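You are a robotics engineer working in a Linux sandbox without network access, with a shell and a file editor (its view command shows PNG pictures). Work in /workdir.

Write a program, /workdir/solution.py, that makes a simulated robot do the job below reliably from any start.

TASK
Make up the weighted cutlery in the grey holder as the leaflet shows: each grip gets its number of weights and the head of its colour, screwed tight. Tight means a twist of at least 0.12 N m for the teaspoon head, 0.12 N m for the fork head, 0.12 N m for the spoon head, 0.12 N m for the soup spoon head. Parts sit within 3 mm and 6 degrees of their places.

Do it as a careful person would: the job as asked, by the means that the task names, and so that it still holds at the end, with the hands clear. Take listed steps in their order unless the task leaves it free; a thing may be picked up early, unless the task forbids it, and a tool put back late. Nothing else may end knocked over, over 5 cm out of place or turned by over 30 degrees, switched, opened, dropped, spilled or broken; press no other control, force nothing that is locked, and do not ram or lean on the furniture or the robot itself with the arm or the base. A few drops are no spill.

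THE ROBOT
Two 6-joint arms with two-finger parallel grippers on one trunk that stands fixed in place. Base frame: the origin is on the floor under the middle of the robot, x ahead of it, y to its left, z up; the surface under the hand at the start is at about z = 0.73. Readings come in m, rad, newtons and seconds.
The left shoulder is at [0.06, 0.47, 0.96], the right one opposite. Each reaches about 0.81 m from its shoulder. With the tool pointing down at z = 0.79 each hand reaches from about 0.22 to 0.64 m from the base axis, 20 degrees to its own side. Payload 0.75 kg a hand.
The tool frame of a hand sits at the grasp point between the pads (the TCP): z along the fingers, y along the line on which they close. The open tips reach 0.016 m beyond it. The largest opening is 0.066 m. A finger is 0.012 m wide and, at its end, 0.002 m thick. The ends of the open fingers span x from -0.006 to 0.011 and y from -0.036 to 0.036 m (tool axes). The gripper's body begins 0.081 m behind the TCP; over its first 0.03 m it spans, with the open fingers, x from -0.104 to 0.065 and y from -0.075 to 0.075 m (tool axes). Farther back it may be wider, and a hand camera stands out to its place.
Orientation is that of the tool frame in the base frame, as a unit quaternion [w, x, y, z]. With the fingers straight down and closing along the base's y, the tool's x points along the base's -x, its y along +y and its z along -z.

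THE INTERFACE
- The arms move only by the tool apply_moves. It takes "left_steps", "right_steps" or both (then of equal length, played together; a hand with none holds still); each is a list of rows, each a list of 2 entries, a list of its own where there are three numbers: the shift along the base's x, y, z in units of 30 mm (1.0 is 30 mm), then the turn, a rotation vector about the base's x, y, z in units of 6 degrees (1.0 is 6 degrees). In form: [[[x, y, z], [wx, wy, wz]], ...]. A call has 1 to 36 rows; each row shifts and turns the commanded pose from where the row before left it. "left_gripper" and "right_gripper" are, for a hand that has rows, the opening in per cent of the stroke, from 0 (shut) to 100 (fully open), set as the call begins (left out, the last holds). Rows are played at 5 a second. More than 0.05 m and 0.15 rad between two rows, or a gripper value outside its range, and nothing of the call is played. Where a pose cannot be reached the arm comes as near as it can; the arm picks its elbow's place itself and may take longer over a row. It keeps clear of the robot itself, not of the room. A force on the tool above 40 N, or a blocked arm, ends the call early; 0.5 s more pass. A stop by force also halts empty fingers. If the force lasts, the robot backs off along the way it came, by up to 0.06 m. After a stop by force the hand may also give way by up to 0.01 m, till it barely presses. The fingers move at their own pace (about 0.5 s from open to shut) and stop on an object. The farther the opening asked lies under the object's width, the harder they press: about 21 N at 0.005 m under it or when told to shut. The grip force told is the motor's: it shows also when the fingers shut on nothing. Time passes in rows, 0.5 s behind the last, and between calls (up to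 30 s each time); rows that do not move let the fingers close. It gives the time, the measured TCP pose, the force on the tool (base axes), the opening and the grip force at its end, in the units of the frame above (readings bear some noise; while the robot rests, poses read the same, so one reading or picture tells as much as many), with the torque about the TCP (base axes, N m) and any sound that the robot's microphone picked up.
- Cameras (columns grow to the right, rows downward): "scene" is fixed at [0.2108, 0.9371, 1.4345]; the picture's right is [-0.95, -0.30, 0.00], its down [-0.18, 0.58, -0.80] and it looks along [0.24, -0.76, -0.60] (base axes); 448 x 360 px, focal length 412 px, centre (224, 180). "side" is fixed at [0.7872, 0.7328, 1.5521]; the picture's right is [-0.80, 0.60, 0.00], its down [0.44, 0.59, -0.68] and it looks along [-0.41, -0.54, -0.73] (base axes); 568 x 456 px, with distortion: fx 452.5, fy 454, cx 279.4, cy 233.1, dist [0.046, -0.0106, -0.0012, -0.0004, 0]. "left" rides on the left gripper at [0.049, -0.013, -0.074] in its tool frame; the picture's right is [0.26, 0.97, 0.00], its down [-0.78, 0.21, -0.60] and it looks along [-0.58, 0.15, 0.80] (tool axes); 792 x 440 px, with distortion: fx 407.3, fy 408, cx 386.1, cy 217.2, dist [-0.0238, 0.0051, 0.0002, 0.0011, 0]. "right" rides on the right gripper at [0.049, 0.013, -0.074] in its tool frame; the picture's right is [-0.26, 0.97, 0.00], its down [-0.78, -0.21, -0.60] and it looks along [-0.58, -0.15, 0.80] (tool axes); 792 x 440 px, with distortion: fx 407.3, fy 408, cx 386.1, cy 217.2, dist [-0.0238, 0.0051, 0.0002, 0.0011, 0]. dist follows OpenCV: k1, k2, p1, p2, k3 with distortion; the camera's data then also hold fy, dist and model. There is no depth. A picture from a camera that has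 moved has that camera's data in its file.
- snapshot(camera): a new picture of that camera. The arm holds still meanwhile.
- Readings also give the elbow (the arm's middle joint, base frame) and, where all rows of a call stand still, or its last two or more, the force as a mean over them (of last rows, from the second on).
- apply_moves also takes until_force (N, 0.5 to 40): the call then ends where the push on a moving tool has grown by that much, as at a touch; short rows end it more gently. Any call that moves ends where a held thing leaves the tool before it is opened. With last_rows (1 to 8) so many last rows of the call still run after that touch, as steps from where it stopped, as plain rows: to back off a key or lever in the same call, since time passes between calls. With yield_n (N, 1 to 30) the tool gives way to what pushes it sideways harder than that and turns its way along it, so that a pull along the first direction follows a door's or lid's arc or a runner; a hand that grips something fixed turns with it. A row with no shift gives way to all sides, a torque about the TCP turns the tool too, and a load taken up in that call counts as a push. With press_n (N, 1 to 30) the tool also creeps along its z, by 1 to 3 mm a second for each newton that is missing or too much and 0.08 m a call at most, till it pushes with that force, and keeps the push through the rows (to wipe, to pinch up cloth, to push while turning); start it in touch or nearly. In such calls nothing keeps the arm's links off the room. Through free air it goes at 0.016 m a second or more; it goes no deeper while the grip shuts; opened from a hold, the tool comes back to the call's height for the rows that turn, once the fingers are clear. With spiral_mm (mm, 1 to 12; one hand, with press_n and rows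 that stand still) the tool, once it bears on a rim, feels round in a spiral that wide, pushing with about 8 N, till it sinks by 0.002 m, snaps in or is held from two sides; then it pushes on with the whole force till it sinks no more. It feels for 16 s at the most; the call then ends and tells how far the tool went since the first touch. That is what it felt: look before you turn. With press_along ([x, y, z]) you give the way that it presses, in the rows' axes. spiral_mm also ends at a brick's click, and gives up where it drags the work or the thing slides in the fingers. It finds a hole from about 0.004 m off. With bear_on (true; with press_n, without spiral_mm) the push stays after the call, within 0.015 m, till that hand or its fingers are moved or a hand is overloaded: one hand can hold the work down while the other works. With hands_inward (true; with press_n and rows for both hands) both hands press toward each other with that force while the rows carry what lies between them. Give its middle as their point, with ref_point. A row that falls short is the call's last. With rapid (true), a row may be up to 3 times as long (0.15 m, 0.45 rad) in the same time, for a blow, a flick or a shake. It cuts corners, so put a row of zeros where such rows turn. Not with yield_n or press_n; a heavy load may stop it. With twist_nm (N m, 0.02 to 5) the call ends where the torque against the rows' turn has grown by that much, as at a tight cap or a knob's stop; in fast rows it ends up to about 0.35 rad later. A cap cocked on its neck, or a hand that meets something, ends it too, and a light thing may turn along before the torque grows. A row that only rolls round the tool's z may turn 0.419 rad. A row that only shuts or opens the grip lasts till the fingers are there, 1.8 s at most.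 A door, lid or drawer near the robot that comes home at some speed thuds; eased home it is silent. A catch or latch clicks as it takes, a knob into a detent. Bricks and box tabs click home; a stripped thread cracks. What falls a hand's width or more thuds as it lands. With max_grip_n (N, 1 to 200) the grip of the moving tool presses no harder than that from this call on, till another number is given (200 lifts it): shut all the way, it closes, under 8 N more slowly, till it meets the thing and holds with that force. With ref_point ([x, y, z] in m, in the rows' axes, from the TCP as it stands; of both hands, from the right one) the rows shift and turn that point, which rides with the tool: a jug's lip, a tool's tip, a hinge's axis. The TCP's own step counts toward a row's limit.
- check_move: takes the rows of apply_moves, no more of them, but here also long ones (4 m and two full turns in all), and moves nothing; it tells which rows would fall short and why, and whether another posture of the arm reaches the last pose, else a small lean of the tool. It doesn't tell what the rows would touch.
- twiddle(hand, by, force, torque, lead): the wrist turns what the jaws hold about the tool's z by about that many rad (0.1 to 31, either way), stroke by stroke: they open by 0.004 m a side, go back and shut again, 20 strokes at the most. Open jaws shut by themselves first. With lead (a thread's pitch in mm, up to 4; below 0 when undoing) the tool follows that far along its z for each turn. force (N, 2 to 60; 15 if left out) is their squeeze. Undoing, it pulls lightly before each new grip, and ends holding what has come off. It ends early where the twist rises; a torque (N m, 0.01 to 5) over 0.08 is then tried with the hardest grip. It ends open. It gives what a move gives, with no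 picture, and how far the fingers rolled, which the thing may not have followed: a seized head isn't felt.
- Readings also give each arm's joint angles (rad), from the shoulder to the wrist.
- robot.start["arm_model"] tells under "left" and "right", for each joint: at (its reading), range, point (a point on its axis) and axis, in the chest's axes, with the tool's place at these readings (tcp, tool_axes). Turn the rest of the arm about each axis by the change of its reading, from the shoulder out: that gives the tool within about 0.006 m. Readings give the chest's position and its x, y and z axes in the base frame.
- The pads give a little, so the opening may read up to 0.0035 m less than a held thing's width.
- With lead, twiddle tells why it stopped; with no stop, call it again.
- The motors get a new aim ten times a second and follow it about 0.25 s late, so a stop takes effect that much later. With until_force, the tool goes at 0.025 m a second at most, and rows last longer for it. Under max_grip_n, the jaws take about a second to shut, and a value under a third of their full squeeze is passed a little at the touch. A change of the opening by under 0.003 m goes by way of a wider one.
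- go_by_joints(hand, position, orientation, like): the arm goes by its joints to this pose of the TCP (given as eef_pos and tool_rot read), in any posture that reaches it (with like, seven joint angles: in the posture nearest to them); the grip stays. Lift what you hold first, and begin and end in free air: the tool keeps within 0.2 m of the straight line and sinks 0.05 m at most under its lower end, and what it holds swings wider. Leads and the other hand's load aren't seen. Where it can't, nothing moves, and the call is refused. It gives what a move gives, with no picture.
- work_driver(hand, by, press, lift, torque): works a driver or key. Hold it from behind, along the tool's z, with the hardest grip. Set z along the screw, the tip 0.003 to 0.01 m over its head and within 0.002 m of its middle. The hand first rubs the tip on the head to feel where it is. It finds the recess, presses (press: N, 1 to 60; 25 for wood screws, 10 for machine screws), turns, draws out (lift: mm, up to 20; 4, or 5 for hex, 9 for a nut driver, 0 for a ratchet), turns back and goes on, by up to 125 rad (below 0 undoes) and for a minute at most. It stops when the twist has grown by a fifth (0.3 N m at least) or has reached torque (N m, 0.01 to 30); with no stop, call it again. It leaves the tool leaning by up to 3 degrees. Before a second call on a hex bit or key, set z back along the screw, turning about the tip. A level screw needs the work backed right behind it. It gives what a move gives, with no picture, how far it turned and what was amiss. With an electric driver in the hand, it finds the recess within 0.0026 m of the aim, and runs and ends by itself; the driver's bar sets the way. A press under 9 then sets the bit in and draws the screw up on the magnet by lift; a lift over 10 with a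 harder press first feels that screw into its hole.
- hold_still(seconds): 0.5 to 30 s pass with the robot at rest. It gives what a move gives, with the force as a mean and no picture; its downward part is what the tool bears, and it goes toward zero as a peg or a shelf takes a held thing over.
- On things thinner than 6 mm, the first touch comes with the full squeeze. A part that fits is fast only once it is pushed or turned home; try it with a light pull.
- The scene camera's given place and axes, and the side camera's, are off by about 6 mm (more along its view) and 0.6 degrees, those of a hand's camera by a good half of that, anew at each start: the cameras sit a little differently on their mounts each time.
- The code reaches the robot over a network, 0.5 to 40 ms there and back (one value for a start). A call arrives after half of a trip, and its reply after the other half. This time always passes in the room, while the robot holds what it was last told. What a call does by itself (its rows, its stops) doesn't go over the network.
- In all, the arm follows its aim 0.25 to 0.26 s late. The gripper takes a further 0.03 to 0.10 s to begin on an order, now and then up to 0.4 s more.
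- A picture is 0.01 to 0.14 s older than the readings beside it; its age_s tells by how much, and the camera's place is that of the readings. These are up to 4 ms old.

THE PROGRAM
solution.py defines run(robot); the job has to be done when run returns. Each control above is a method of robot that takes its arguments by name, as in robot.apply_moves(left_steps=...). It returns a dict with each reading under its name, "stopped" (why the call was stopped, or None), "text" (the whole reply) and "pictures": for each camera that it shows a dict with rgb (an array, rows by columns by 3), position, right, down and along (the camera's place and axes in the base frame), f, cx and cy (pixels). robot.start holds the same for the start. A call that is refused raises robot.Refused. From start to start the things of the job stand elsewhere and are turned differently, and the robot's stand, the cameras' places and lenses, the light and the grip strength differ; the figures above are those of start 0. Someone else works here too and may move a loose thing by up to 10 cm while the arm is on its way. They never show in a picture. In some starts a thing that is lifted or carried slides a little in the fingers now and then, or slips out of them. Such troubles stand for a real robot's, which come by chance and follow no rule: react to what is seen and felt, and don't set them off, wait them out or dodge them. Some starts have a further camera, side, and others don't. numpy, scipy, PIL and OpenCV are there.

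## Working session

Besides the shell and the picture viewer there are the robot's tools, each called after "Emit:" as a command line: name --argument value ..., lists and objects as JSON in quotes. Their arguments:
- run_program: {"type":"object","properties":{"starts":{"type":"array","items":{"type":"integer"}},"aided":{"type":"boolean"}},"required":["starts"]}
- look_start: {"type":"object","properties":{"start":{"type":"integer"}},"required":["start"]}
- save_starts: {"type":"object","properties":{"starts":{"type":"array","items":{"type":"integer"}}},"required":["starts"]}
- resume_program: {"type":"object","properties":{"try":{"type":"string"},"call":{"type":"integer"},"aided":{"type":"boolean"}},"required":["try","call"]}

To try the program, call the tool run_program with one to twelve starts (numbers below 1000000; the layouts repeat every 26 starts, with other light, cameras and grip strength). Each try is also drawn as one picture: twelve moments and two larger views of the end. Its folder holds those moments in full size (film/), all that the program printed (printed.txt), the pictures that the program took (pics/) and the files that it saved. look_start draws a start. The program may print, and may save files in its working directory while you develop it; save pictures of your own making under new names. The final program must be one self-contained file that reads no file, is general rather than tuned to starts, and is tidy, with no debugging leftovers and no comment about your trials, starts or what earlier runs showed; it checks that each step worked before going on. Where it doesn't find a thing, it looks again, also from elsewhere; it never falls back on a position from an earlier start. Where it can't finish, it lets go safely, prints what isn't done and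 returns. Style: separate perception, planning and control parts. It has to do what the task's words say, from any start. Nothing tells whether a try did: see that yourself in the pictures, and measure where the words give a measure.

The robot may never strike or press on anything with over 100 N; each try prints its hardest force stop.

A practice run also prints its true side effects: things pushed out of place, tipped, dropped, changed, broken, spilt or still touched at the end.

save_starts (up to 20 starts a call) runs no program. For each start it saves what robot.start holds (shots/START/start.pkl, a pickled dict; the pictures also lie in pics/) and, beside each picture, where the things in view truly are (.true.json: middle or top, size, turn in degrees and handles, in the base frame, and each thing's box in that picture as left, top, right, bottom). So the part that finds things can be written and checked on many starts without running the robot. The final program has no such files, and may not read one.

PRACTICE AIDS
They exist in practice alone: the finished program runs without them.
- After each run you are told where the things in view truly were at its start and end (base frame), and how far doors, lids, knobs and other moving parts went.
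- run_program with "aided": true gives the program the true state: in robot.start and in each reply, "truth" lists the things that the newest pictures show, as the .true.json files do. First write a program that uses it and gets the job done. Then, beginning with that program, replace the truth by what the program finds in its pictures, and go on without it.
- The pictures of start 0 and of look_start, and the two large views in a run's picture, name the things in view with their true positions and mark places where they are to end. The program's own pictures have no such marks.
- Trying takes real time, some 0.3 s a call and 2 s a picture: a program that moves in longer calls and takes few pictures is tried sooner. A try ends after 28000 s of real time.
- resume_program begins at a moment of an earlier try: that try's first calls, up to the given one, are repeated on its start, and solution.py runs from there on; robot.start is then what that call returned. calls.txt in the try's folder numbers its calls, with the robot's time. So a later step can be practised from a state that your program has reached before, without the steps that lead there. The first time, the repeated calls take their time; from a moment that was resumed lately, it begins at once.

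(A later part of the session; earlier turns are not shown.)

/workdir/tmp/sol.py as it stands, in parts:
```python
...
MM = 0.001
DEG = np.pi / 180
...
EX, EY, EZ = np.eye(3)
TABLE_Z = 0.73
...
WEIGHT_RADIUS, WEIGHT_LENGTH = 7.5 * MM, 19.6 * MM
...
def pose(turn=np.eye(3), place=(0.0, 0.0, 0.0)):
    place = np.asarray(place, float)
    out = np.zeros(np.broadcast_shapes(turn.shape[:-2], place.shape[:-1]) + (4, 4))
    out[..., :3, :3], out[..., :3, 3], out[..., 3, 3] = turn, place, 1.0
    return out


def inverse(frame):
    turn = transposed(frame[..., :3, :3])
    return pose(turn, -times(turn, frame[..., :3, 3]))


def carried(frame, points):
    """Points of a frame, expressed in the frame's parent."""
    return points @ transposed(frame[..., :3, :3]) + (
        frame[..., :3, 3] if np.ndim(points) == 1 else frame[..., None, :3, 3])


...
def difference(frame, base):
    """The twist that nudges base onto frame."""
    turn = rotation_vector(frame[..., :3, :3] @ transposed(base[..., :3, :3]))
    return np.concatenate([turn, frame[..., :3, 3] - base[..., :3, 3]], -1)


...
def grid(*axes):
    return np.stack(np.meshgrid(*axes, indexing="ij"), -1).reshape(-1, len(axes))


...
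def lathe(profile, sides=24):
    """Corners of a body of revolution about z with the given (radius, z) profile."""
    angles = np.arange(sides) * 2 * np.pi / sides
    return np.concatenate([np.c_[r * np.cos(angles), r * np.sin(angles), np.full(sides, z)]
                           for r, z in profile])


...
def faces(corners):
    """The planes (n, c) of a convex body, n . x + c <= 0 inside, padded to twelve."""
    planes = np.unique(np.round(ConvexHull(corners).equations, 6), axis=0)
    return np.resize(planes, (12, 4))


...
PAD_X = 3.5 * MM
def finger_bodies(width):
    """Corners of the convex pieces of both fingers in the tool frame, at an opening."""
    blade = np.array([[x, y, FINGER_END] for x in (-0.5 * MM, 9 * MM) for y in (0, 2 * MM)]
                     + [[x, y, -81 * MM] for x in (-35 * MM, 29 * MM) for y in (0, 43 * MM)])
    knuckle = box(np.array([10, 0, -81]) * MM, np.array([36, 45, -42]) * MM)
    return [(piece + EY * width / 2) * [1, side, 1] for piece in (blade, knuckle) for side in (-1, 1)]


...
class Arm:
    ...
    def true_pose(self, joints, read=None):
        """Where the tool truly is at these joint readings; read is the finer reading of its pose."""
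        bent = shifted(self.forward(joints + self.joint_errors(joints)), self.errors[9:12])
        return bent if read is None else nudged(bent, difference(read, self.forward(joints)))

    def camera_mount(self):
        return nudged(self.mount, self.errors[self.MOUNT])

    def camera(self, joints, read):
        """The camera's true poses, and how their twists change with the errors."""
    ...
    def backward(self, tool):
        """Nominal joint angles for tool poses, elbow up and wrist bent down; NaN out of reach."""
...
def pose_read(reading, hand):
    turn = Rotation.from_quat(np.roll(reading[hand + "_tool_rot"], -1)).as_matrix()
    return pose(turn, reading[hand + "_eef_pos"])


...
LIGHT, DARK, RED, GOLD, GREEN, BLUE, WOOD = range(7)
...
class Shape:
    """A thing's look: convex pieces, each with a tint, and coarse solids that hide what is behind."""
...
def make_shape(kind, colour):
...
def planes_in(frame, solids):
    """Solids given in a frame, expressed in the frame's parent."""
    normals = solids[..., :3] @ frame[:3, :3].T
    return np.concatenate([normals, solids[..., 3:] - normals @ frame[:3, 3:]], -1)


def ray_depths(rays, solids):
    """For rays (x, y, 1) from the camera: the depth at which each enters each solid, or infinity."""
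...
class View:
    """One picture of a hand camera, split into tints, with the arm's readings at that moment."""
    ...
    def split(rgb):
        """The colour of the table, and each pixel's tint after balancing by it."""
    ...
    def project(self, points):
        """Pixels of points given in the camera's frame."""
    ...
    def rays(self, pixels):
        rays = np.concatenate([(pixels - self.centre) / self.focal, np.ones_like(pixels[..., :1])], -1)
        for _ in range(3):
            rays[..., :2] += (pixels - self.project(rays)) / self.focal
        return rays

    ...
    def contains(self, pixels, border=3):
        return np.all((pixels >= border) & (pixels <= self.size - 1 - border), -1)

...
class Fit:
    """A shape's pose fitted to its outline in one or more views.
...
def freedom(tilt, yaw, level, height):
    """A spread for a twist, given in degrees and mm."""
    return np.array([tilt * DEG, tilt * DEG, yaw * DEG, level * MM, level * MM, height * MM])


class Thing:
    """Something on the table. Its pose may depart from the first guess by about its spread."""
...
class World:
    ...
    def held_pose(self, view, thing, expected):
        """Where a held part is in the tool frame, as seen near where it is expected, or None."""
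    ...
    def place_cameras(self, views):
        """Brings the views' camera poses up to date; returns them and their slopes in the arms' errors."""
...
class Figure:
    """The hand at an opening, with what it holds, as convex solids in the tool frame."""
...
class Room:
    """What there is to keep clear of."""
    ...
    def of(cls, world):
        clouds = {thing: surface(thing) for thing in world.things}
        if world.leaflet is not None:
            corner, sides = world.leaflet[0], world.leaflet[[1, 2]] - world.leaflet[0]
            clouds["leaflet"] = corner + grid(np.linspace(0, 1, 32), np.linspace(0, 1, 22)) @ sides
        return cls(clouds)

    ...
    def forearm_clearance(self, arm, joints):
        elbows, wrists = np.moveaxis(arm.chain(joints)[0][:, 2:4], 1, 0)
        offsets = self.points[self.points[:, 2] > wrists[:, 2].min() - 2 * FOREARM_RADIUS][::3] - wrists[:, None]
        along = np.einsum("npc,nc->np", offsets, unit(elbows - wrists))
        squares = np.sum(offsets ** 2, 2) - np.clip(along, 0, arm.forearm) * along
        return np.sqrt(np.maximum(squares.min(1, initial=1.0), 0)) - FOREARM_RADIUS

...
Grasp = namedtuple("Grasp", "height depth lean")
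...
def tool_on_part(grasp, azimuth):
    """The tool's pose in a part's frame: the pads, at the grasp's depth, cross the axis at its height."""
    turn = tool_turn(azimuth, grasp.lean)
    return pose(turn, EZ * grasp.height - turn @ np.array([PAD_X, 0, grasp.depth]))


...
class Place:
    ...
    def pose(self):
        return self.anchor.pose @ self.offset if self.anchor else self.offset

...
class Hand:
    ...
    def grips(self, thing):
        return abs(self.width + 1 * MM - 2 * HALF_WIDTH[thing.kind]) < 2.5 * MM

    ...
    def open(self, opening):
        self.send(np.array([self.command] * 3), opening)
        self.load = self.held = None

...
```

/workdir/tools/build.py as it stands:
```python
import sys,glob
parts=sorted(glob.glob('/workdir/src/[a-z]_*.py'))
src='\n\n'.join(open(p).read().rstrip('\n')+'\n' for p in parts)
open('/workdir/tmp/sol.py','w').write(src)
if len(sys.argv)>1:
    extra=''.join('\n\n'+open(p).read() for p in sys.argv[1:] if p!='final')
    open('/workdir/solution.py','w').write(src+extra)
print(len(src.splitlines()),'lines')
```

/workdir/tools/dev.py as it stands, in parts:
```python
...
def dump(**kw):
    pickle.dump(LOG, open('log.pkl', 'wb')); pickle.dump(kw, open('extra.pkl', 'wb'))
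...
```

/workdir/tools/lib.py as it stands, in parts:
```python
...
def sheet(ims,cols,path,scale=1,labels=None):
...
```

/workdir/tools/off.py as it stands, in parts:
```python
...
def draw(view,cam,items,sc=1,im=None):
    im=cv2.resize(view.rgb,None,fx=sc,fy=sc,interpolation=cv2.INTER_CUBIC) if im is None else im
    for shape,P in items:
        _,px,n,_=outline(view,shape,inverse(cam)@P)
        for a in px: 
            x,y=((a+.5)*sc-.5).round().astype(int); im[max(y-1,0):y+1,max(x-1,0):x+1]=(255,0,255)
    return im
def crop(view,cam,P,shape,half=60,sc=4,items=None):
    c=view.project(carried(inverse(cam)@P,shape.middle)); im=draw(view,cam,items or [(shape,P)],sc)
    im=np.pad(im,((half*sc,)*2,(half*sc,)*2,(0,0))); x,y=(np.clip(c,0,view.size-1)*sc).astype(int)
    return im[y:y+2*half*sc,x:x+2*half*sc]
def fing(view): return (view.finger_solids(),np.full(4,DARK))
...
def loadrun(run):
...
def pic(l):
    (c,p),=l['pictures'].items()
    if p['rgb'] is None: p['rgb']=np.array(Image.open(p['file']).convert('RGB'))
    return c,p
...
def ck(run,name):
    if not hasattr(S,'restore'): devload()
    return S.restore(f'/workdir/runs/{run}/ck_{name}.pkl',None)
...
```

View /workdir/tmp/v.png

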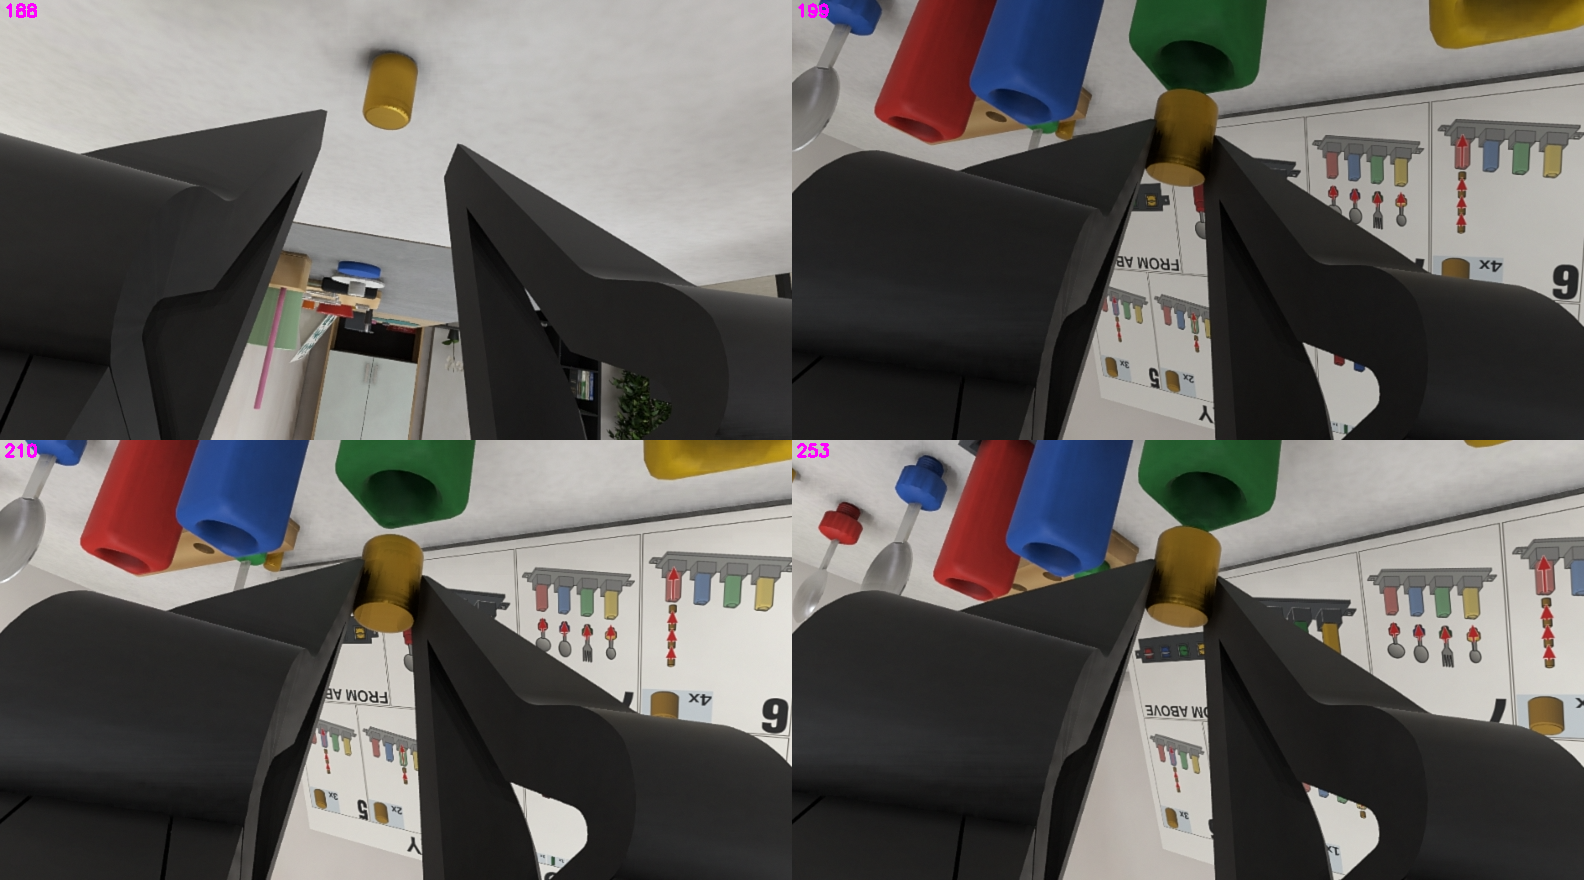

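```bash
cd /workdir && cat > tmp/t3.py <<'EOF'
from off import *
job=ck('015_start1','weight_yellow1')[0]; w=job.world; arm=w.arms['left']
L,X=loadrun('015_start1')
room=Room.of(w)
for c in (204,205,207,214,256,264,272):
    q=arm.backward(pose_read(L[c],'left')); T=arm.true_pose(q); F=Figure(0.0145)
    out=[]
    for k,cl in room.clouds.items():
        loc=carried(inverse(T),cl); d=(F.solids[:,:,:3]@loc.T+F.solids[:,:,3:]).max(1)
        i,j=np.unravel_index(d.argmin(),d.shape)
        if d.min()<0.025: out.append(f'{k}: piece {i} {d.min()*1000:.1f} at {loc[j]*1000}')
    print(c,L[c]['left_force'],out, 'forearm',room.forearm_clearance(arm,q[None]), 'elbow',L[c]['left_elbow'])
print(w.leaflet)
EOF
./py tmp/t3.py; ls runs/015_start1/film | head -20
```

```text
204 [7.1, -7.2, -1.5] ['green grip: piece 1 9.9 at [17.06  8.96 25.25]'] forearm [0.37] elbow [0.2417, 0.2697, 1.0999]
205 [-4.4, 5.2, 8.0] ['green grip: piece 1 7.4 at [15.33  8.25 21.63]'] forearm [0.37] elbow [0.2412, 0.2647, 1.0946]
207 [-3.1, 3.9, 15.8] ['yellow grip: piece 3 24.5 at [ 60.55  53.31 -17.59]', 'green grip: piece 0 5.9 at [13.79 -8.   21.36]'] forearm [0.36] elbow [0.2418, 0.2624, 1.0928]
214 [-2.8, 3.0, 5.1] ['green grip: piece 1 6.5 at [13.04  9.79 21.97]'] forearm [0.36] elbow [0.2384, 0.2623, 1.0917]
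256 [-5.0, 4.7, 7.5] ['green grip: piece 1 6.3 at [13.06  4.28 21.84]'] forearm [0.35] elbow [0.2476, 0.2718, 1.094]
264 [-1.0, 0.9, 5.6] ['green grip: piece 1 6.0 at [13.92  4.1  21.46]'] forearm [0.35] elbow [0.2474, 0.267, 1.0882]
272 [-4.8, 5.2, 6.1] ['green grip: piece 1 6.5 at [12.51  4.52 22.01]'] forearm [0.35] elbow [0.2496, 0.271, 1.0941]
[[ 0.7  -0.36  0.73]
 [ 0.85 -0.37  0.99]
 [ 0.72  0.19  0.73]
 [ 0.87  0.18  0.99]]
00_0s.png
01_28s.png
02_53s.png
03_110s.png
04_132s.png
05_167s.png
06_198s.png
07_249s.png
08_293s.png
09_366s.png
10_434s.png
11_515s.png
```

```bash
cd /workdir && cat > tmp/t4.py <<'EOF'
from off import *
job=ck('015_start1','weight_yellow1')[0]; w=job.world; arm=w.arms['left']
L,X=loadrun('015_start1')
print([(str(t),t.pose[:3,3]*1000) for t in w.things if t.seated], w.holder.pose[:3,3])
held=inverse(tool_on_part(Grasp(.0145,.010,38*DEG),0.))
for c in (195,199,210,219,253,261):
    n,p=pic(L[c]); v=View(arm,L[c],p)
    h=w.held_pose(v,Thing('weight','brass',pose()),held)
    T=arm.true_pose(v.joints,v.read)
    mid=carried(T@h,EZ*WEIGHT_LENGTH/2)
    tr=min((t for t in L[c]['truth'] if 'weight' in t['name']),key=lambda t:np.linalg.norm(np.array(t['centre'])-mid))
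    print(c,mid*1000,tr['centre'],tr['size'],difference(h,held)*U)
print([l for l in L[205]['text'].splitlines()][:3])
print(L[205]['kw'])
EOF
./py tmp/t4.py; ./py -c "
from off import *
im=Image.open('/workdir/runs/015_start1/film/08_293s.png'); print(im.size)"
```

```text
[('yellow grip', array([519.41,  18.63, 737.68])), ('green grip', array([518.89, -46.49, 737.76])), ('blue grip', array([ 517.8 , -112.47,  737.9 ])), ('red grip', array([ 516.22, -178.16,  737.77]))] [ 0.52 -0.08  0.73]
(640, 400)Traceback (most recent call last):
  File "/workdir/tmp/t4.py", line 10, in <module>
    mid=carried(T@h,EZ*WEIGHT_LENGTH/2)
                ~^~
ValueError: matmul: Input operand 1 does not have enough dimensions (has 0, gufunc core with signature (n?,k),(k,m?)->(n?,m?) requires 1)
```

```bash
cd /workdir && cat > tmp/t4.py <<'EOF'
from off import *
job=ck('015_start1','weight_yellow1')[0]; w=job.world; arm=w.arms['left']
L,X=loadrun('015_start1')
held=inverse(tool_on_part(Grasp(.0145,.010,38*DEG),0.))
g=job.grips['green']; ims=[]
for c in (199,210,219,253,261):
    n,p=pic(L[c]); v=View(arm,L[c],p)
    h=w.held_pose(v,Thing('weight','brass',pose()),held)
    T=arm.true_pose(v.joints,v.read)
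    if h is None: print(c,'none'); h=held
    mid=carried(T@h,EZ*WEIGHT_LENGTH/2)
    tr=min((t for t in L[c]['truth'] if 'weight' in t['name']),key=lambda t:np.linalg.norm(np.array(t['centre'])-mid))
    print(c,(mid-g.middle)*1000,(np.array(tr['centre'])-[.52,-.042,.792])*1000,tr['size'],difference(h,held)*U)
    ims.append(draw(v,v.camera,[(make_shape('weight','brass'),T@h)]+[(t.shape,t.pose) for t in job.grips.values()],2)[:500,400:1200])
sheet(ims[:2],2,'/workdir/tmp/v.png',1,[199,210])
print(L[205]['kw'])
EOF
./py tmp/t4.py
```

```text
Traceback (most recent call last):
  File "/workdir/tmp/t4.py", line 13, in <module>
    print(c,(mid-g.middle)*1000,(np.array(tr['centre'])-[.52,-.042,.792])*1000,tr['size'],difference(h,held)*U)
                                                                                                             ^
NameError: name 'U' is not defined
```

```bash
cd /workdir && echo 'U = np.r_[[1 / DEG] * 3, [1000] * 3]' >> tools/off.py && ./py tmp/t4.py
```

```text
199 [-0.01  0.7  74.37] [ 3. -1. 72.] [0.016, 0.016, 0.02] [ 0.16  1.76 -0.14 -0.09 -0.41  0.04]
210 [ 1.66 -0.61 76.45] [ 5. -2. 74.] [0.016, 0.016, 0.02] [ 0.35 -1.52 -0.26 -1.62 -0.6  -0.29]
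219 [-1.2  -2.39 77.39] [ 2. -4. 75.] [0.016, 0.016, 0.02] [ 0.39 -0.94 -0.26 -1.9  -0.61 -0.35]
253 [-0.6  -1.94 75.14] [ 1. -3. 74.] [0.016, 0.016, 0.02] [-0.04  1.96  0.03  0.93 -0.09 -0.95]
261 [ 0.14 -3.   75.86] [ 2. -4. 75.] [0.016, 0.016, 0.02] [-0.01 -0.18  0.07  0.65 -0.14 -0.72]
{'left_steps': [[[-0.07275606449017222, 0.08300560035395163, -1.042276675927271], [0.3272191067777463, 0.28681407439520706, 6.887372901858632e-17]], [[-0.019299242653588365, 0.022018030167839098, -0.21806337265652215], [0.06872507788646025, 0.06023890168226565, -8.752126844841347e-16]], [[0.0, 0.0, 0.0], [0.0, 0.0, 0.0]], [[0.0, 0.0, 0.0], [0.0, 0.0, 0.0]], [[0.0, 0.0, 0.0], [0.0, 0.0, 0.0]]]}
```

```bash
cd /workdir && cat > tmp/t5.py <<'EOF'
from off import *
import re
for s in (1,6,8,22,13,14,15):
    run=f'015_start{s}'; L,X=loadrun(run); N=open(f'/workdir/runs/{run}/notes.txt').read().splitlines()
    cks=[l.split()[-1] for l in N if 'CHECKPOINT weight' in l]
    job=ck(run,cks[-1])[0]; w=job.world; out=[]
    views={tuple(np.round(x.view.joints,4)):x.view for x in w.sightings}
    lean=None
    for k,l in enumerate(N):
        if 'PLAN' in l: lean=int(re.search(r'lean (\d+)',l)[1]); kind=l.split()[3]
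        if '] anchor' in l and kind=='weight':
            c=int(l.split(']')[0][1:]); n,p=pic(L[c]); arm=w.arms[n]; v=View(arm,L[c],p)
            o=views.get(tuple(np.round(v.joints,4)))
            if o is None: continue
            v.jitter=o.jitter; w.place_cameras([v])
            nom=min(([inverse(tool_on_part(Grasp(.0145,.010,sg*lean*DEG),0.)) for sg in (1,-1)]),key=lambda h:-(arm.true_pose(v.joints)@h)[2,2])
            h=w.held_pose(v,Thing('weight','brass',pose()),nom)
            if h is None: out.append('none'); continue
            T=v.camera@inverse(arm.camera_mount()); mid=carried(T@h,EZ*WEIGHT_LENGTH/2)
            g=min(job.grips.values(),key=lambda g:np.linalg.norm(g.middle-mid))
            tw=min((t for t in L[c]['truth'] if 'weight' in t['name']),key=lambda t:np.linalg.norm(np.array(t['centre'])-mid))
            tg=min((t for t in L[c]['truth'] if 'cutlery grip' in t['name']),key=lambda t:np.linalg.norm(np.array(t['centre'])-g.middle))
            e=(np.array(tw['centre'])-tg['centre'])-(mid-g.middle)
            et=T[:3,:3].T@e
            out.append(f'{n[0]}{lean}:{(et*1000).round(1)}|{((h[:3,3]-nom[:3,3])*1000).round(1)[[0,2]]}')
    print(s,' '.join(out))
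EOF
./py tmp/t5.py
```

```text
1 none
6 none none none none none none none none r20:[-0.9 -0.3  0.5]|[1.3 0.3] none
8 none l10:[-1.5  0.3  3.4]|[ 2.7 -2.1] l0:[-1.  -0.2  1.2]|[ 0.5 -3.5] l0:[-0.6  0.5  2.2]|[ 1.6 -2.3] l10:[-0.7  0.3  2.7]|[ 1.5 -3.5] l0:[0.1 0.6 2.3]|[ 1.4 -2.3] l10:[-1.  -0.2  3. ]|[ 2.5 -4.4] r20:[-1.4 -0.4  4.4]|[ 3.9 -3.2] r20:[-1.8  0.6  3.9]|[ 0.3 -1.7]
22 none none none none none none r20:[-1.2 -0.2  3.3]|[ 0.8 -2. ] none r20:[-0.9  0.1  2.3]|[ 0.8 -3. ] r10:[-1.   0.6  3.8]|[ 1.3 -3.3] r20:[-0.7  0.2  0. ]|[-0.4 -0.7]
13 none l10:[-1.8  1.  -2.3]|[0.8 3.2] none none none none r10:[-1.1 -0.3  0.9]|[1.5 0.3] r30:[-0.8  0.7  0.1]|[ 1.  -0.6] r10:[-0.2 -0.1 -0. ]|[1.8 0.4] r30:[-1.   0.1  1.2]|[ 2.4 -1.4]
14 none none none none none none none none none none
15 none none none none none none r45:[-0.4 -0.5  2. ]|[ 3.4 -4.3] none none r30:[-1.5 -0.5  2.2]|[ 0.4 -0.9]
```

```bash
cd /workdir && for s in 1 6 8 22 11 13 14 15; do echo $s $(grep -c "] held" runs/015_start$s/notes.txt) $(grep -c "held None" runs/015_start$s/notes.txt) $(grep -c "anchor None" runs/015_start$s/notes.txt) $(ls runs/015_start$s/pics/*.png | wc -l); done; grep -E "\] (in|held|anchor)" runs/015_start14/notes.txt | sed -n 24,48p | cut -c1-120
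```

```text
1 22 0 0 65
6 36 21 1 119
8 28 1 0 84
22 37 16 0 120
11 16 4 0 60
13 38 13 0 126
14 36 24 0 125
15 34 13 0 119
[193] anchor [ 0.07 -0.05 -0.57 -0.06 -0.07  0.  ] [-0.03  0.    0.02 -0.06 -0.16 -0.05]
[200] in 0.5071 -3.424 [-0.01  0.83 -9.42] [ 1.14  0.93 -0.11] [-3.0, 2.4, 5.4]
[212] held None
[216] held None
[216] anchor [ 0.01 -0.22 -0.24  0.02 -0.03 -0.04] [ 0.    0.04 -0.   -0.05  0.02 -0.06]
[221] in 0.6633 -4.373 [ -0.18   1.56 -10.37] [1.43 0.86 0.43] [-3.2, 1.9, 4.8]
[231] held None
[235] held None
[235] anchor [-0.1  -0.04 -0.24 -0.13  0.27  0.06] [-0.    0.    0.   -0.02 -0.24  0.12]
[238] in 0.1731 -3.06 [-0.9   2.05 -9.06] [1.67 0.78 0.05] [-5.0, 4.7, 5.1]
[258] held None
[262] held None
[262] anchor [-0.08 -0.    0.06 -0.02  0.02 -0.01] [ 0.04  0.04  0.05 -0.12  0.29 -0.1 ]
[266] in 0.4894 -2.546 [-1.37  1.63 -8.55] [1.47 1.09 0.23] [-6.5, 6.9, 2.4]
[277] held None
[281] held None
[281] anchor [ 0.03  0.15 -0.68  0.25 -0.07 -0.05] [ 0.03 -0.03  0.02 -0.08 -0.05  0.06]
[283] in 0.4336 -1.232 [-0.37  0.54 -7.23] [ 1.22  0.81 -0.11] [-5.4, 6.8, 7.5]
[294] held None
[298] held None
[298] anchor [-0.19  0.04 -0.65 -0.16  0.24  0.05] [-0.01 -0.02  0.    0.13 -0.13  0.12]
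[300] in 0.5968 -1.847 [-0.72  0.61 -7.85] [0.9  0.67 0.06] [0.4, 0.7, 2.8]
[310] held None
[314] held None
[314] anchor [-0.04  0.07 -0.2  -0.09  0.   -0.06] [-0.03 -0.03 -0.06  0.17 -0.27  0.18]
```

```bash
cd /workdir && cat > tmp/t6.py <<'EOF'
from off import *
PAL=np.array([[255,255,255],[0,0,0],[255,0,0],[255,200,0],[0,200,0],[0,0,255],[150,90,40]],np.uint8)
ims=[];lab=[]
for run,cs in (('015_start14',(216,262,56)),('015_start11',(214,204)),('015_start1',(199,188)),('015_start6',(250,)),('015_start8',(282,166)),('015_start13',(57,)),('015_start15',(232,))):
    L,X=loadrun(run); job=ck(run,'grip4')[0]; w=job.world
    for c in cs:
        c=max(k for k in range(c+1) if L[k]['call']=='snapshot')
        n,p=pic(L[c]); arm=w.arms[n]; v=View(arm,L[c],p)
        held=v.width<.02
        ctr=v.project(carried(inverse(arm.camera_mount()),np.array([PAD_X,0,.012+(0 if held else .045)]))).astype(int)
        h=65 if held else 52
        x,y=np.clip(ctr,h,v.size-h)
        a=v.rgb[y-h:y+h,x-h:x+h]; b=PAL[v.tints[y-h:y+h,x-h:x+h]]
        ims.append(np.hstack([cv2.resize(a,(260,260),interpolation=cv2.INTER_CUBIC),cv2.resize(b,(260,260),interpolation=cv2.INTER_NEAREST)])); lab.append(f'{run[9:]}:{c}')
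sheet(ims,3,'/workdir/tmp/v.png',1,lab)
EOF
./py tmp/t6.py
```

```text
(no output)
```

View /workdir/tmp/v.png

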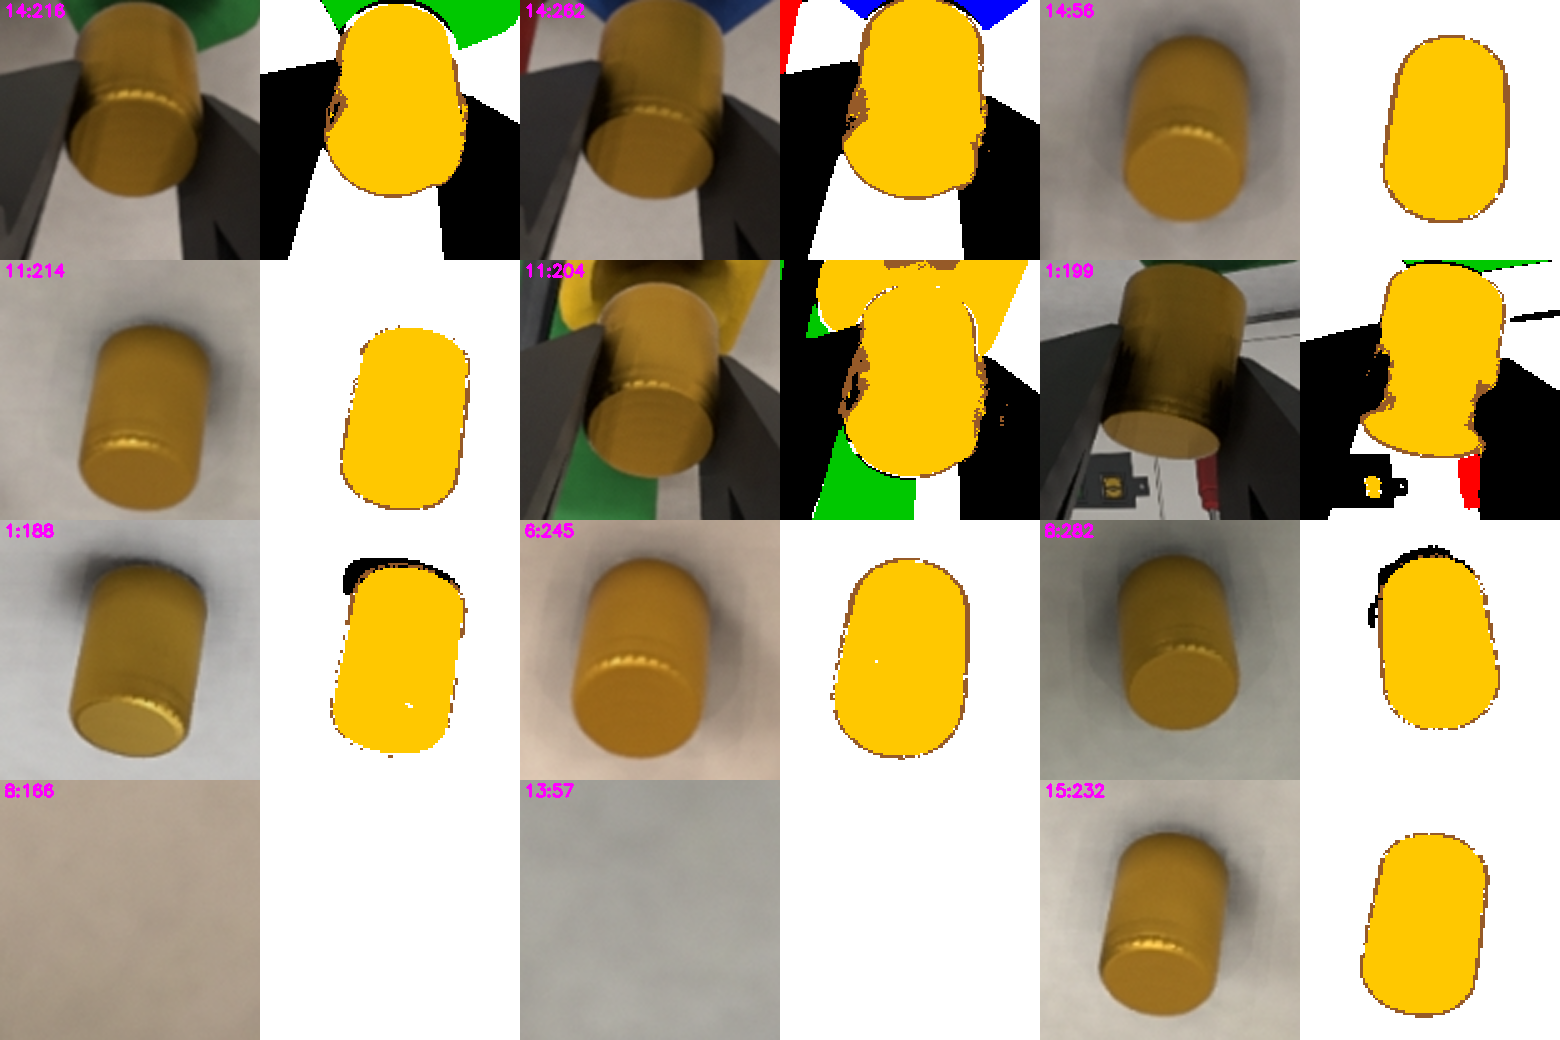

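```bash
cd /workdir && cat > tmp/t7.py <<'EOF'
from off import *
import re
TAB=[];HELD=[]
for s in (1,6,8,22,13,14,15,11):
    run=f'015_start{s}'; L,X=loadrun(run); N=open(f'/workdir/runs/{run}/notes.txt').read().splitlines()
    w=ck(run,'grip4')[0].world; n0=len(TAB); n1=len(HELD)
    for k,l in enumerate(N):
        c=int(l.split(']')[0][1:])
        if 'PLAN' in l:
            lean=int(re.search(r'lean (\d+)',l)[1]); kind=l.split()[3]
            if kind=='weight' and len(TAB)-n0<5 and 'not where' not in N[k+1]:
                c=next(j for j in range(c+1,len(L)) if L[j]['call']=='snapshot'); n,p=pic(L[c]); v=View(w.arms[n],L[c],p)
                tip=carried(v.arm.true_pose(v.joints),np.array([PAD_X,0,.055]))
                TAB.append((v,pose(place=[tip[0],tip[1],TABLE_Z]),f'{s}:{c}'))
        if '] held' in l and kind=='weight' and 'pick' in N[k-1] and len(HELD)-n1<5:
            n,p=pic(L[c]); v=View(w.arms[n],L[c],p)
            nom=max(([inverse(tool_on_part(Grasp(.0145,.010,sg*lean*DEG),0.)) for sg in (1,-1)]),key=lambda h:(v.arm.true_pose(v.joints)@h)[2,2])
            HELD.append((v,nom,f'{s}:{c}'))
def shape(r,h,ct,cb,cth=None): return Shape([(lathe([(r-cb,0),(r,cb),(r,h-(cth or ct)),(r-ct,h)],32),GOLD)])
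def tab(sh,hz=0.05):
    out=[]
    for i,(v,P,n) in enumerate(TAB):
        f=Fit(sh,P,freedom(.1,.1,12,hz),[(v,v.camera,fing(v))],6*MM); TAB[i]=(v,pose(place=[*f.pose[:2,3],TABLE_Z]),n); out.append((f.quality,np.mean(np.minimum(np.abs(f.rows[0][1]),2)),(f.pose[2,3]-TABLE_Z)*1000))
    return np.array(out)
def held(sh):
    out=[]
    for v,P,n in HELD:
        f=Fit(sh,P,np.r_[np.array([.7,2,.7])*DEG,np.array([5,1,5])*MM],[(v,v.arm.camera_mount(),fing(v))],3*MM); out.append((f.quality,np.mean(np.minimum(np.abs(f.rows[0][1]),2)),*(f.pose[:3,3]-P[:3,3])*1000))
    return np.array(out)
tab(shape(.0077,.02,.001,.001))
for p in [(7.5,19.6,1,1),(7.75,20,1,1),(8,20,1,1),(7.75,20,1,.3),(7.75,20,.6,.6),(7.75,20,.3,.3),(7.75,20,1.5,1.5),(7.5,20,.6,.6),(7.5,20,1,1),(7.75,19.5,.6,.6),(7.75,20.5,1,1)]:
    sh=shape(*np.array(p)*MM); a=tab(sh); b=tab(sh,10); c=held(sh)
    print(p,'table',np.median(a,0)[:2],'free z',np.median(b,0),'held',np.median(c,0))
pickle.dump(([(n,P) for v,P,n in TAB]),open('/workdir/tmp/wt.pkl','wb'))
sh=shape(.00775,.02,.001,.001); ims=[]
for v,P,n in HELD[::7]:
    f=Fit(sh,P,np.r_[np.array([.7,2,.7])*DEG,np.array([5,1,5])*MM],[(v,v.arm.camera_mount(),fing(v))],3*MM); ims.append(crop(v,v.arm.camera_mount(),f.pose,sh,62,3))
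sheet(ims[:4],4,'/workdir/tmp/v.png',1)
EOF
./py tmp/t7.py
```

```text
(7.5, 19.6, 1, 1) table [0.75 0.82] free z [0.99 0.29 3.3 ] held [0.76  nan 0.   0.   0.  ]
(7.75, 20, 1, 1) table [0.97 0.4 ] free z [ 0.99  0.29 -0.12] held [0.87  nan 0.   0.   0.  ]
(8, 20, 1, 1) table [0.81 0.84] free z [ 0.97  0.38 -2.43] held [0.93  nan 0.   0.   0.02]
(7.75, 20, 1, 0.3) table [0.96 0.46] free z [ 0.99  0.32 -1.09] held [ 1. nan  0.  0.  0.]
(7.75, 20, 0.6, 0.6) table [0.92 0.52] free z [ 0.99  0.32 -1.61] held [0.95  nan 0.   0.   0.  ]
(7.75, 20, 0.3, 0.3) table [0.73 0.69] free z [ 0.99  0.43 -2.81] held [0.96  nan 0.   0.   0.  ]
(7.75, 20, 1.5, 1.5) table [0.8  0.66] free z [0.97 0.46 1.53] held [0.85  nan 0.   0.   0.  ]
(7.5, 20, 0.6, 0.6) table [0.93 0.61] free z [0.99 0.44 0.77] held [ 0.88   nan  0.    0.   -0.03]
(7.5, 20, 1, 1) table [0.82 0.69] free z [0.99 0.31 2.44] held [0.8 nan 0.  0.  0. ]
(7.75, 19.5, 0.6, 0.6) table [0.97 0.38] free z [ 0.99  0.27 -0.37] held [0.93  nan 0.   0.   0.  ]
(7.75, 20.5, 1, 1) table [0.96 0.49] free z [ 0.99  0.3  -1.28] held [0.89  nan 0.   0.   0.  ]
numpy/_core/fromnumeric.py:3860: RuntimeWarning: Mean of empty slice.
  return _methods._mean(a, axis=axis, dtype=dtype,
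numpy/_core/_methods.py:144: RuntimeWarning: invalid value encountered in scalar divide
  ret = ret.dtype.type(ret / rcount)
```

```bash
cd /workdir && sed -i '/^for p in/,$d' tmp/t7.py && cat >> tmp/t7.py <<'EOF'
sh=shape(.00775,.02,.001,.001); ims=[];lab=[]
for v,P,n in HELD:
    f=Fit(sh,P,np.r_[np.array([.7,2,.7])*DEG,np.array([5,1,5])*MM],[(v,v.arm.camera_mount(),fing(v))],3*MM); ims.append(crop(v,v.arm.camera_mount(),f.pose,sh,62,3)); lab.append(n)
    print(n,v.arm.hand[0],f.expected,f.matched,((f.pose[:3,3]-P[:3,3])*1000).round(1),end=' | ')
sheet(ims[::5],4,'/workdir/tmp/v.png',1,lab[::5])
EOF
./py tmp/t7.py
```

```text
1:45 r [28] [28] [ 0.5  0.  -0.1] | 1:170 l [27] [27] [ 1.8 -0.2  0.4] | 1:195 l [21] [21] [-1.  -0.1  2. ] | 1:249 l [24] [24] [ 0.3 -0.  -0.1] | 6:44 r [13] [13] [ 1.  -0.1  0.3] | 6:62 l [0] [0] [0. 0. 0.] | 6:190 l [0] [0] [0. 0. 0.] | 6:209 l [0] [0] [0. 0. 0.] | 6:228 l [0] [0] [0. 0. 0.] | 8:135 l [24] [21] [-0.8  0.2  0.2] | 8:152 l [31] [31] [1.  0.2 0.7] | 8:181 l [20] [18] [-1.   0.2 -1.9] | 8:204 l [25] [25] [-0.3  0.1  0.1] | 8:222 l [25] [25] [-0.3  0.2 -0.6] | 22:44 l [7] [7] [-0.2  0.  -0. ] | 22:66 l [0] [0] [0. 0. 0.] | 22:89 l [13] [13] [-1.7  0.   2.2] | 22:193 l [0] [0] [0. 0. 0.] | 22:211 l [0] [0] [0. 0. 0.] | 13:43 l [9] [9] [0.1 0.  0. ] | 13:74 l [11] [11] [ 0.6 -0.1  0.2] | 13:203 l [0] [0] [0. 0. 0.] | 13:225 l [8] [8] [ 0.7  0.  -0.1] | 13:248 l [10] [10] [ 0.2 -0.1  0.6] | 14:64 l [0] [0] [0. 0. 0.] | 14:85 l [0] [0] [0. 0. 0.] | 14:189 l [0] [0] [0. 0. 0.] | 14:212 l [0] [0] [0. 0. 0.] | 14:231 l [0] [0] [0. 0. 0.] | 15:48 r [16] [16] [-0.7  0.3 -1.5] | 15:169 l [0] [0] [0. 0. 0.] | 15:192 l [0] [0] [0. 0. 0.] | 15:213 l [0] [0] [0. 0. 0.] | 15:242 l [16] [16] [ 1.5 -0.1 -1. ] | 11:43 r [0] [0] [0. 0. 0.] | 11:200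 l [37] [32] [ 0.1 -0.  -1.4] | 
```

```bash
cd /workdir && cat > tmp/t8.py <<'EOF'
from off import *
def overlay(v,bodies):
    im=np.clip((v.rgb/255.)**.55*255,0,255).astype(np.uint8); back=inverse(v.arm.camera_mount())
    coarse=grid(np.arange(0,v.size[1],1.),np.arange(0,v.size[0],1.))[:,::-1]
    d=ray_depths(v.rays(coarse),planes_in(back,np.array([faces(c) for c in bodies])))
    for k in range(d.shape[1]):
        m=np.isfinite(d[:,k]).reshape(v.size[::-1]).astype(np.uint8); e=m-cv2.erode(m,np.ones((3,3)))
        im[e>0]=[(255,0,255),(255,0,255),(0,255,255),(0,255,255),(255,255,0),(255,255,0)][k]
    return im
if __name__=='__main__':
    ims=[]
    for run,cs in (('015_start14',(212,208)),('015_start22',(428,)),('015_start1',(45,))):
        L,X=loadrun(run); w=ck(run,'grip4')[0].world
        for c in cs:
            c=max(k for k in range(c+1) if L[k]['call']=='snapshot'); n,p=pic(L[c]); v=View(w.arms[n],L[c],p); print(c,v.width,v.arm.camera_mount()[:3,3]*1000)
            ims.append(overlay(v,finger_bodies(v.width)))
    sheet(ims,2,'/workdir/tmp/v.png',1)
EOF
./py tmp/t8.py
```

```text
212 0.0147 [ 44.62 -14.56 -75.5 ]
206 0.0324 [ 44.62 -14.56 -75.5 ]
428 0.0415 [ 46.46 -13.29 -71.67]
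45 0.0145 [ 50.09  14.33 -71.82]
```

View /workdir/tmp/v.png

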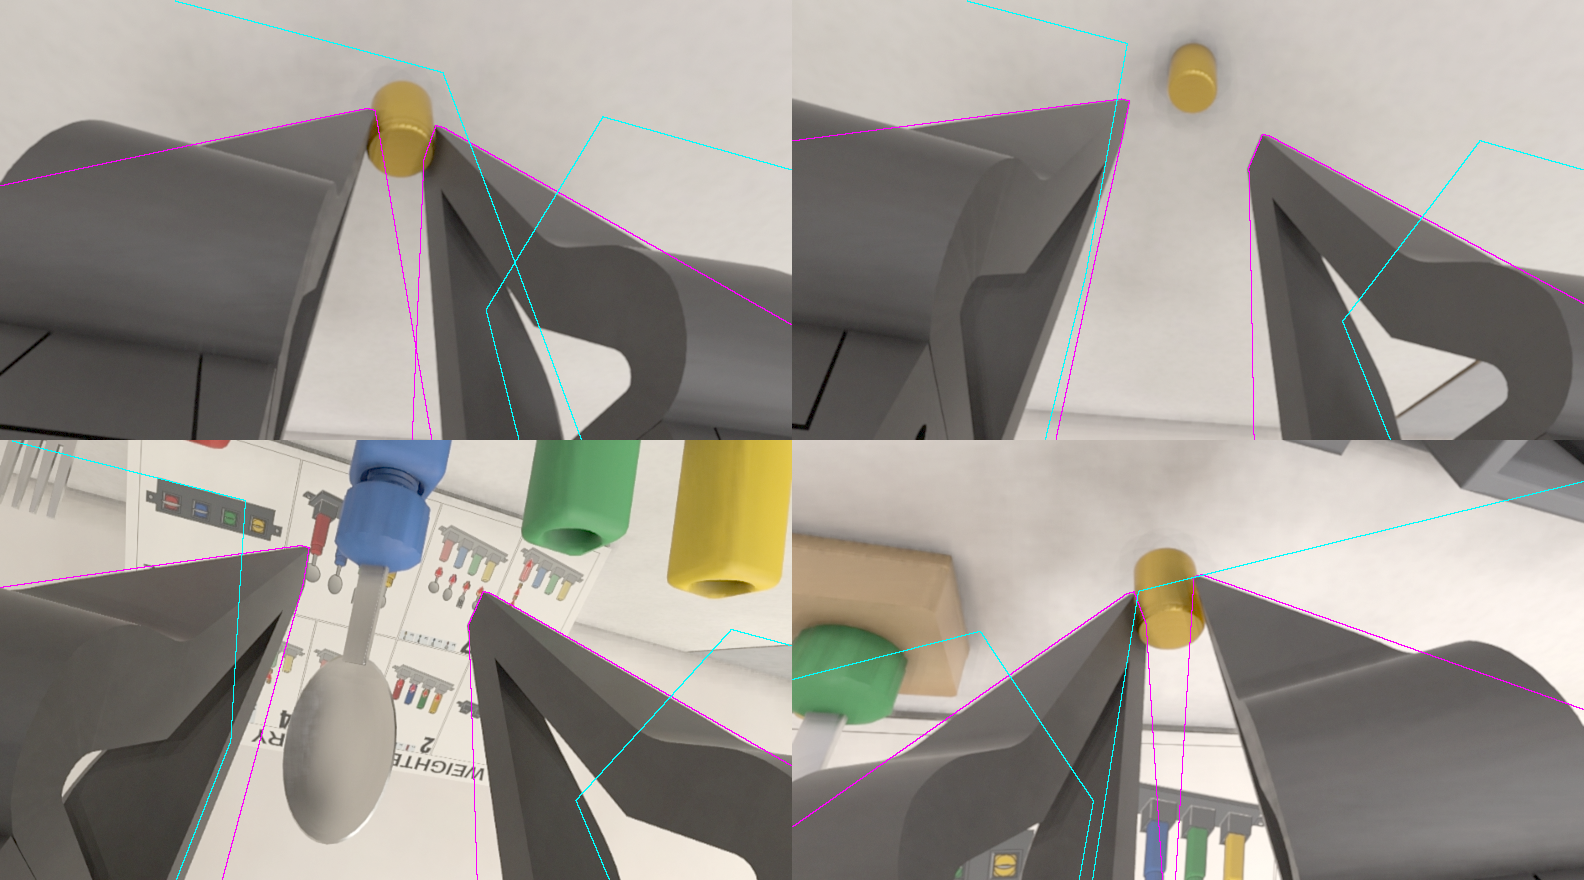

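```bash
cd /workdir && cat > tmp/t9.py <<'EOF'
from off import *
G=grid(np.arange(-45,50,1.),np.arange(-4,56,1.),np.arange(-84,20,1.))*MM
cnt=np.zeros(len(G),np.int32); seen=np.zeros(len(G),np.int32); alive=np.arange(len(G))
for s in (1,6,8,22,13,14,15,11):
    run=f'015_start{s}'; L,X=loadrun(run); w=ck(run,'grip4')[0].world; per={}
    for c,l in enumerate(L):
        if l['call']!='snapshot': continue
        n=list(l['pictures'])[0]; key=(n,round(l[n+'_grip_width']*200))
        per[key]=per.get(key,0)+1
        if per[key]>2: continue
        n,p=pic(l); v=View(w.arms[n],l,p); back=inverse(v.arm.camera_mount())
        free=cv2.erode((((v.rgb/v.white).max(2)>.72)).astype(np.uint8),np.ones((3,3)))
        for side in (-1,1):
            P=carried(back,(G[alive]+EY*v.width/2)*[1,side,1]); px=np.round(v.project(P)).astype(int)
            ok=(P[:,2]>.004)&v.contains(px,1)&(np.abs(P[:,:2]/np.maximum(P[:,2:],1e-4)).max(1)<1.3)
            i=alive[ok]; seen[i]+=1; cnt[i]+=free[px[ok,1],px[ok,0]]
        alive=alive[cnt[alive]<6]
keep=np.zeros(len(G),bool); keep[alive]=True
K=keep.reshape(95,60,104); Sn=(seen>8).reshape(95,60,104)
np.savez('/workdir/tmp/carve.npz',K=K,Sn=Sn)
ims=[];lab=[]
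for y in (1,4,8,14,20,28,36,44):
    a=np.where(K[:,y+4],np.where(Sn[:,y+4],40,170),255).astype(np.uint8); a=cv2.resize(a,None,fx=4,fy=4,interpolation=cv2.INTER_NEAREST); a=np.dstack([a]*3)
    for x in range(-40,50,10): a[(x+45)*4,:]=(255,150,150) if x else (255,0,0)
    for z in range(-80,20,10): a[:,(z+84)*4]=(150,150,255) if z else (0,0,255)
    ims.append(a); lab.append(f'y={y}')
sheet(ims,4,'/workdir/tmp/v.png',1,lab)
EOF
time ./py tmp/t9.py
```

```text
real	1m3.988s
user	1m42.512s
sys	0m1.132s
```

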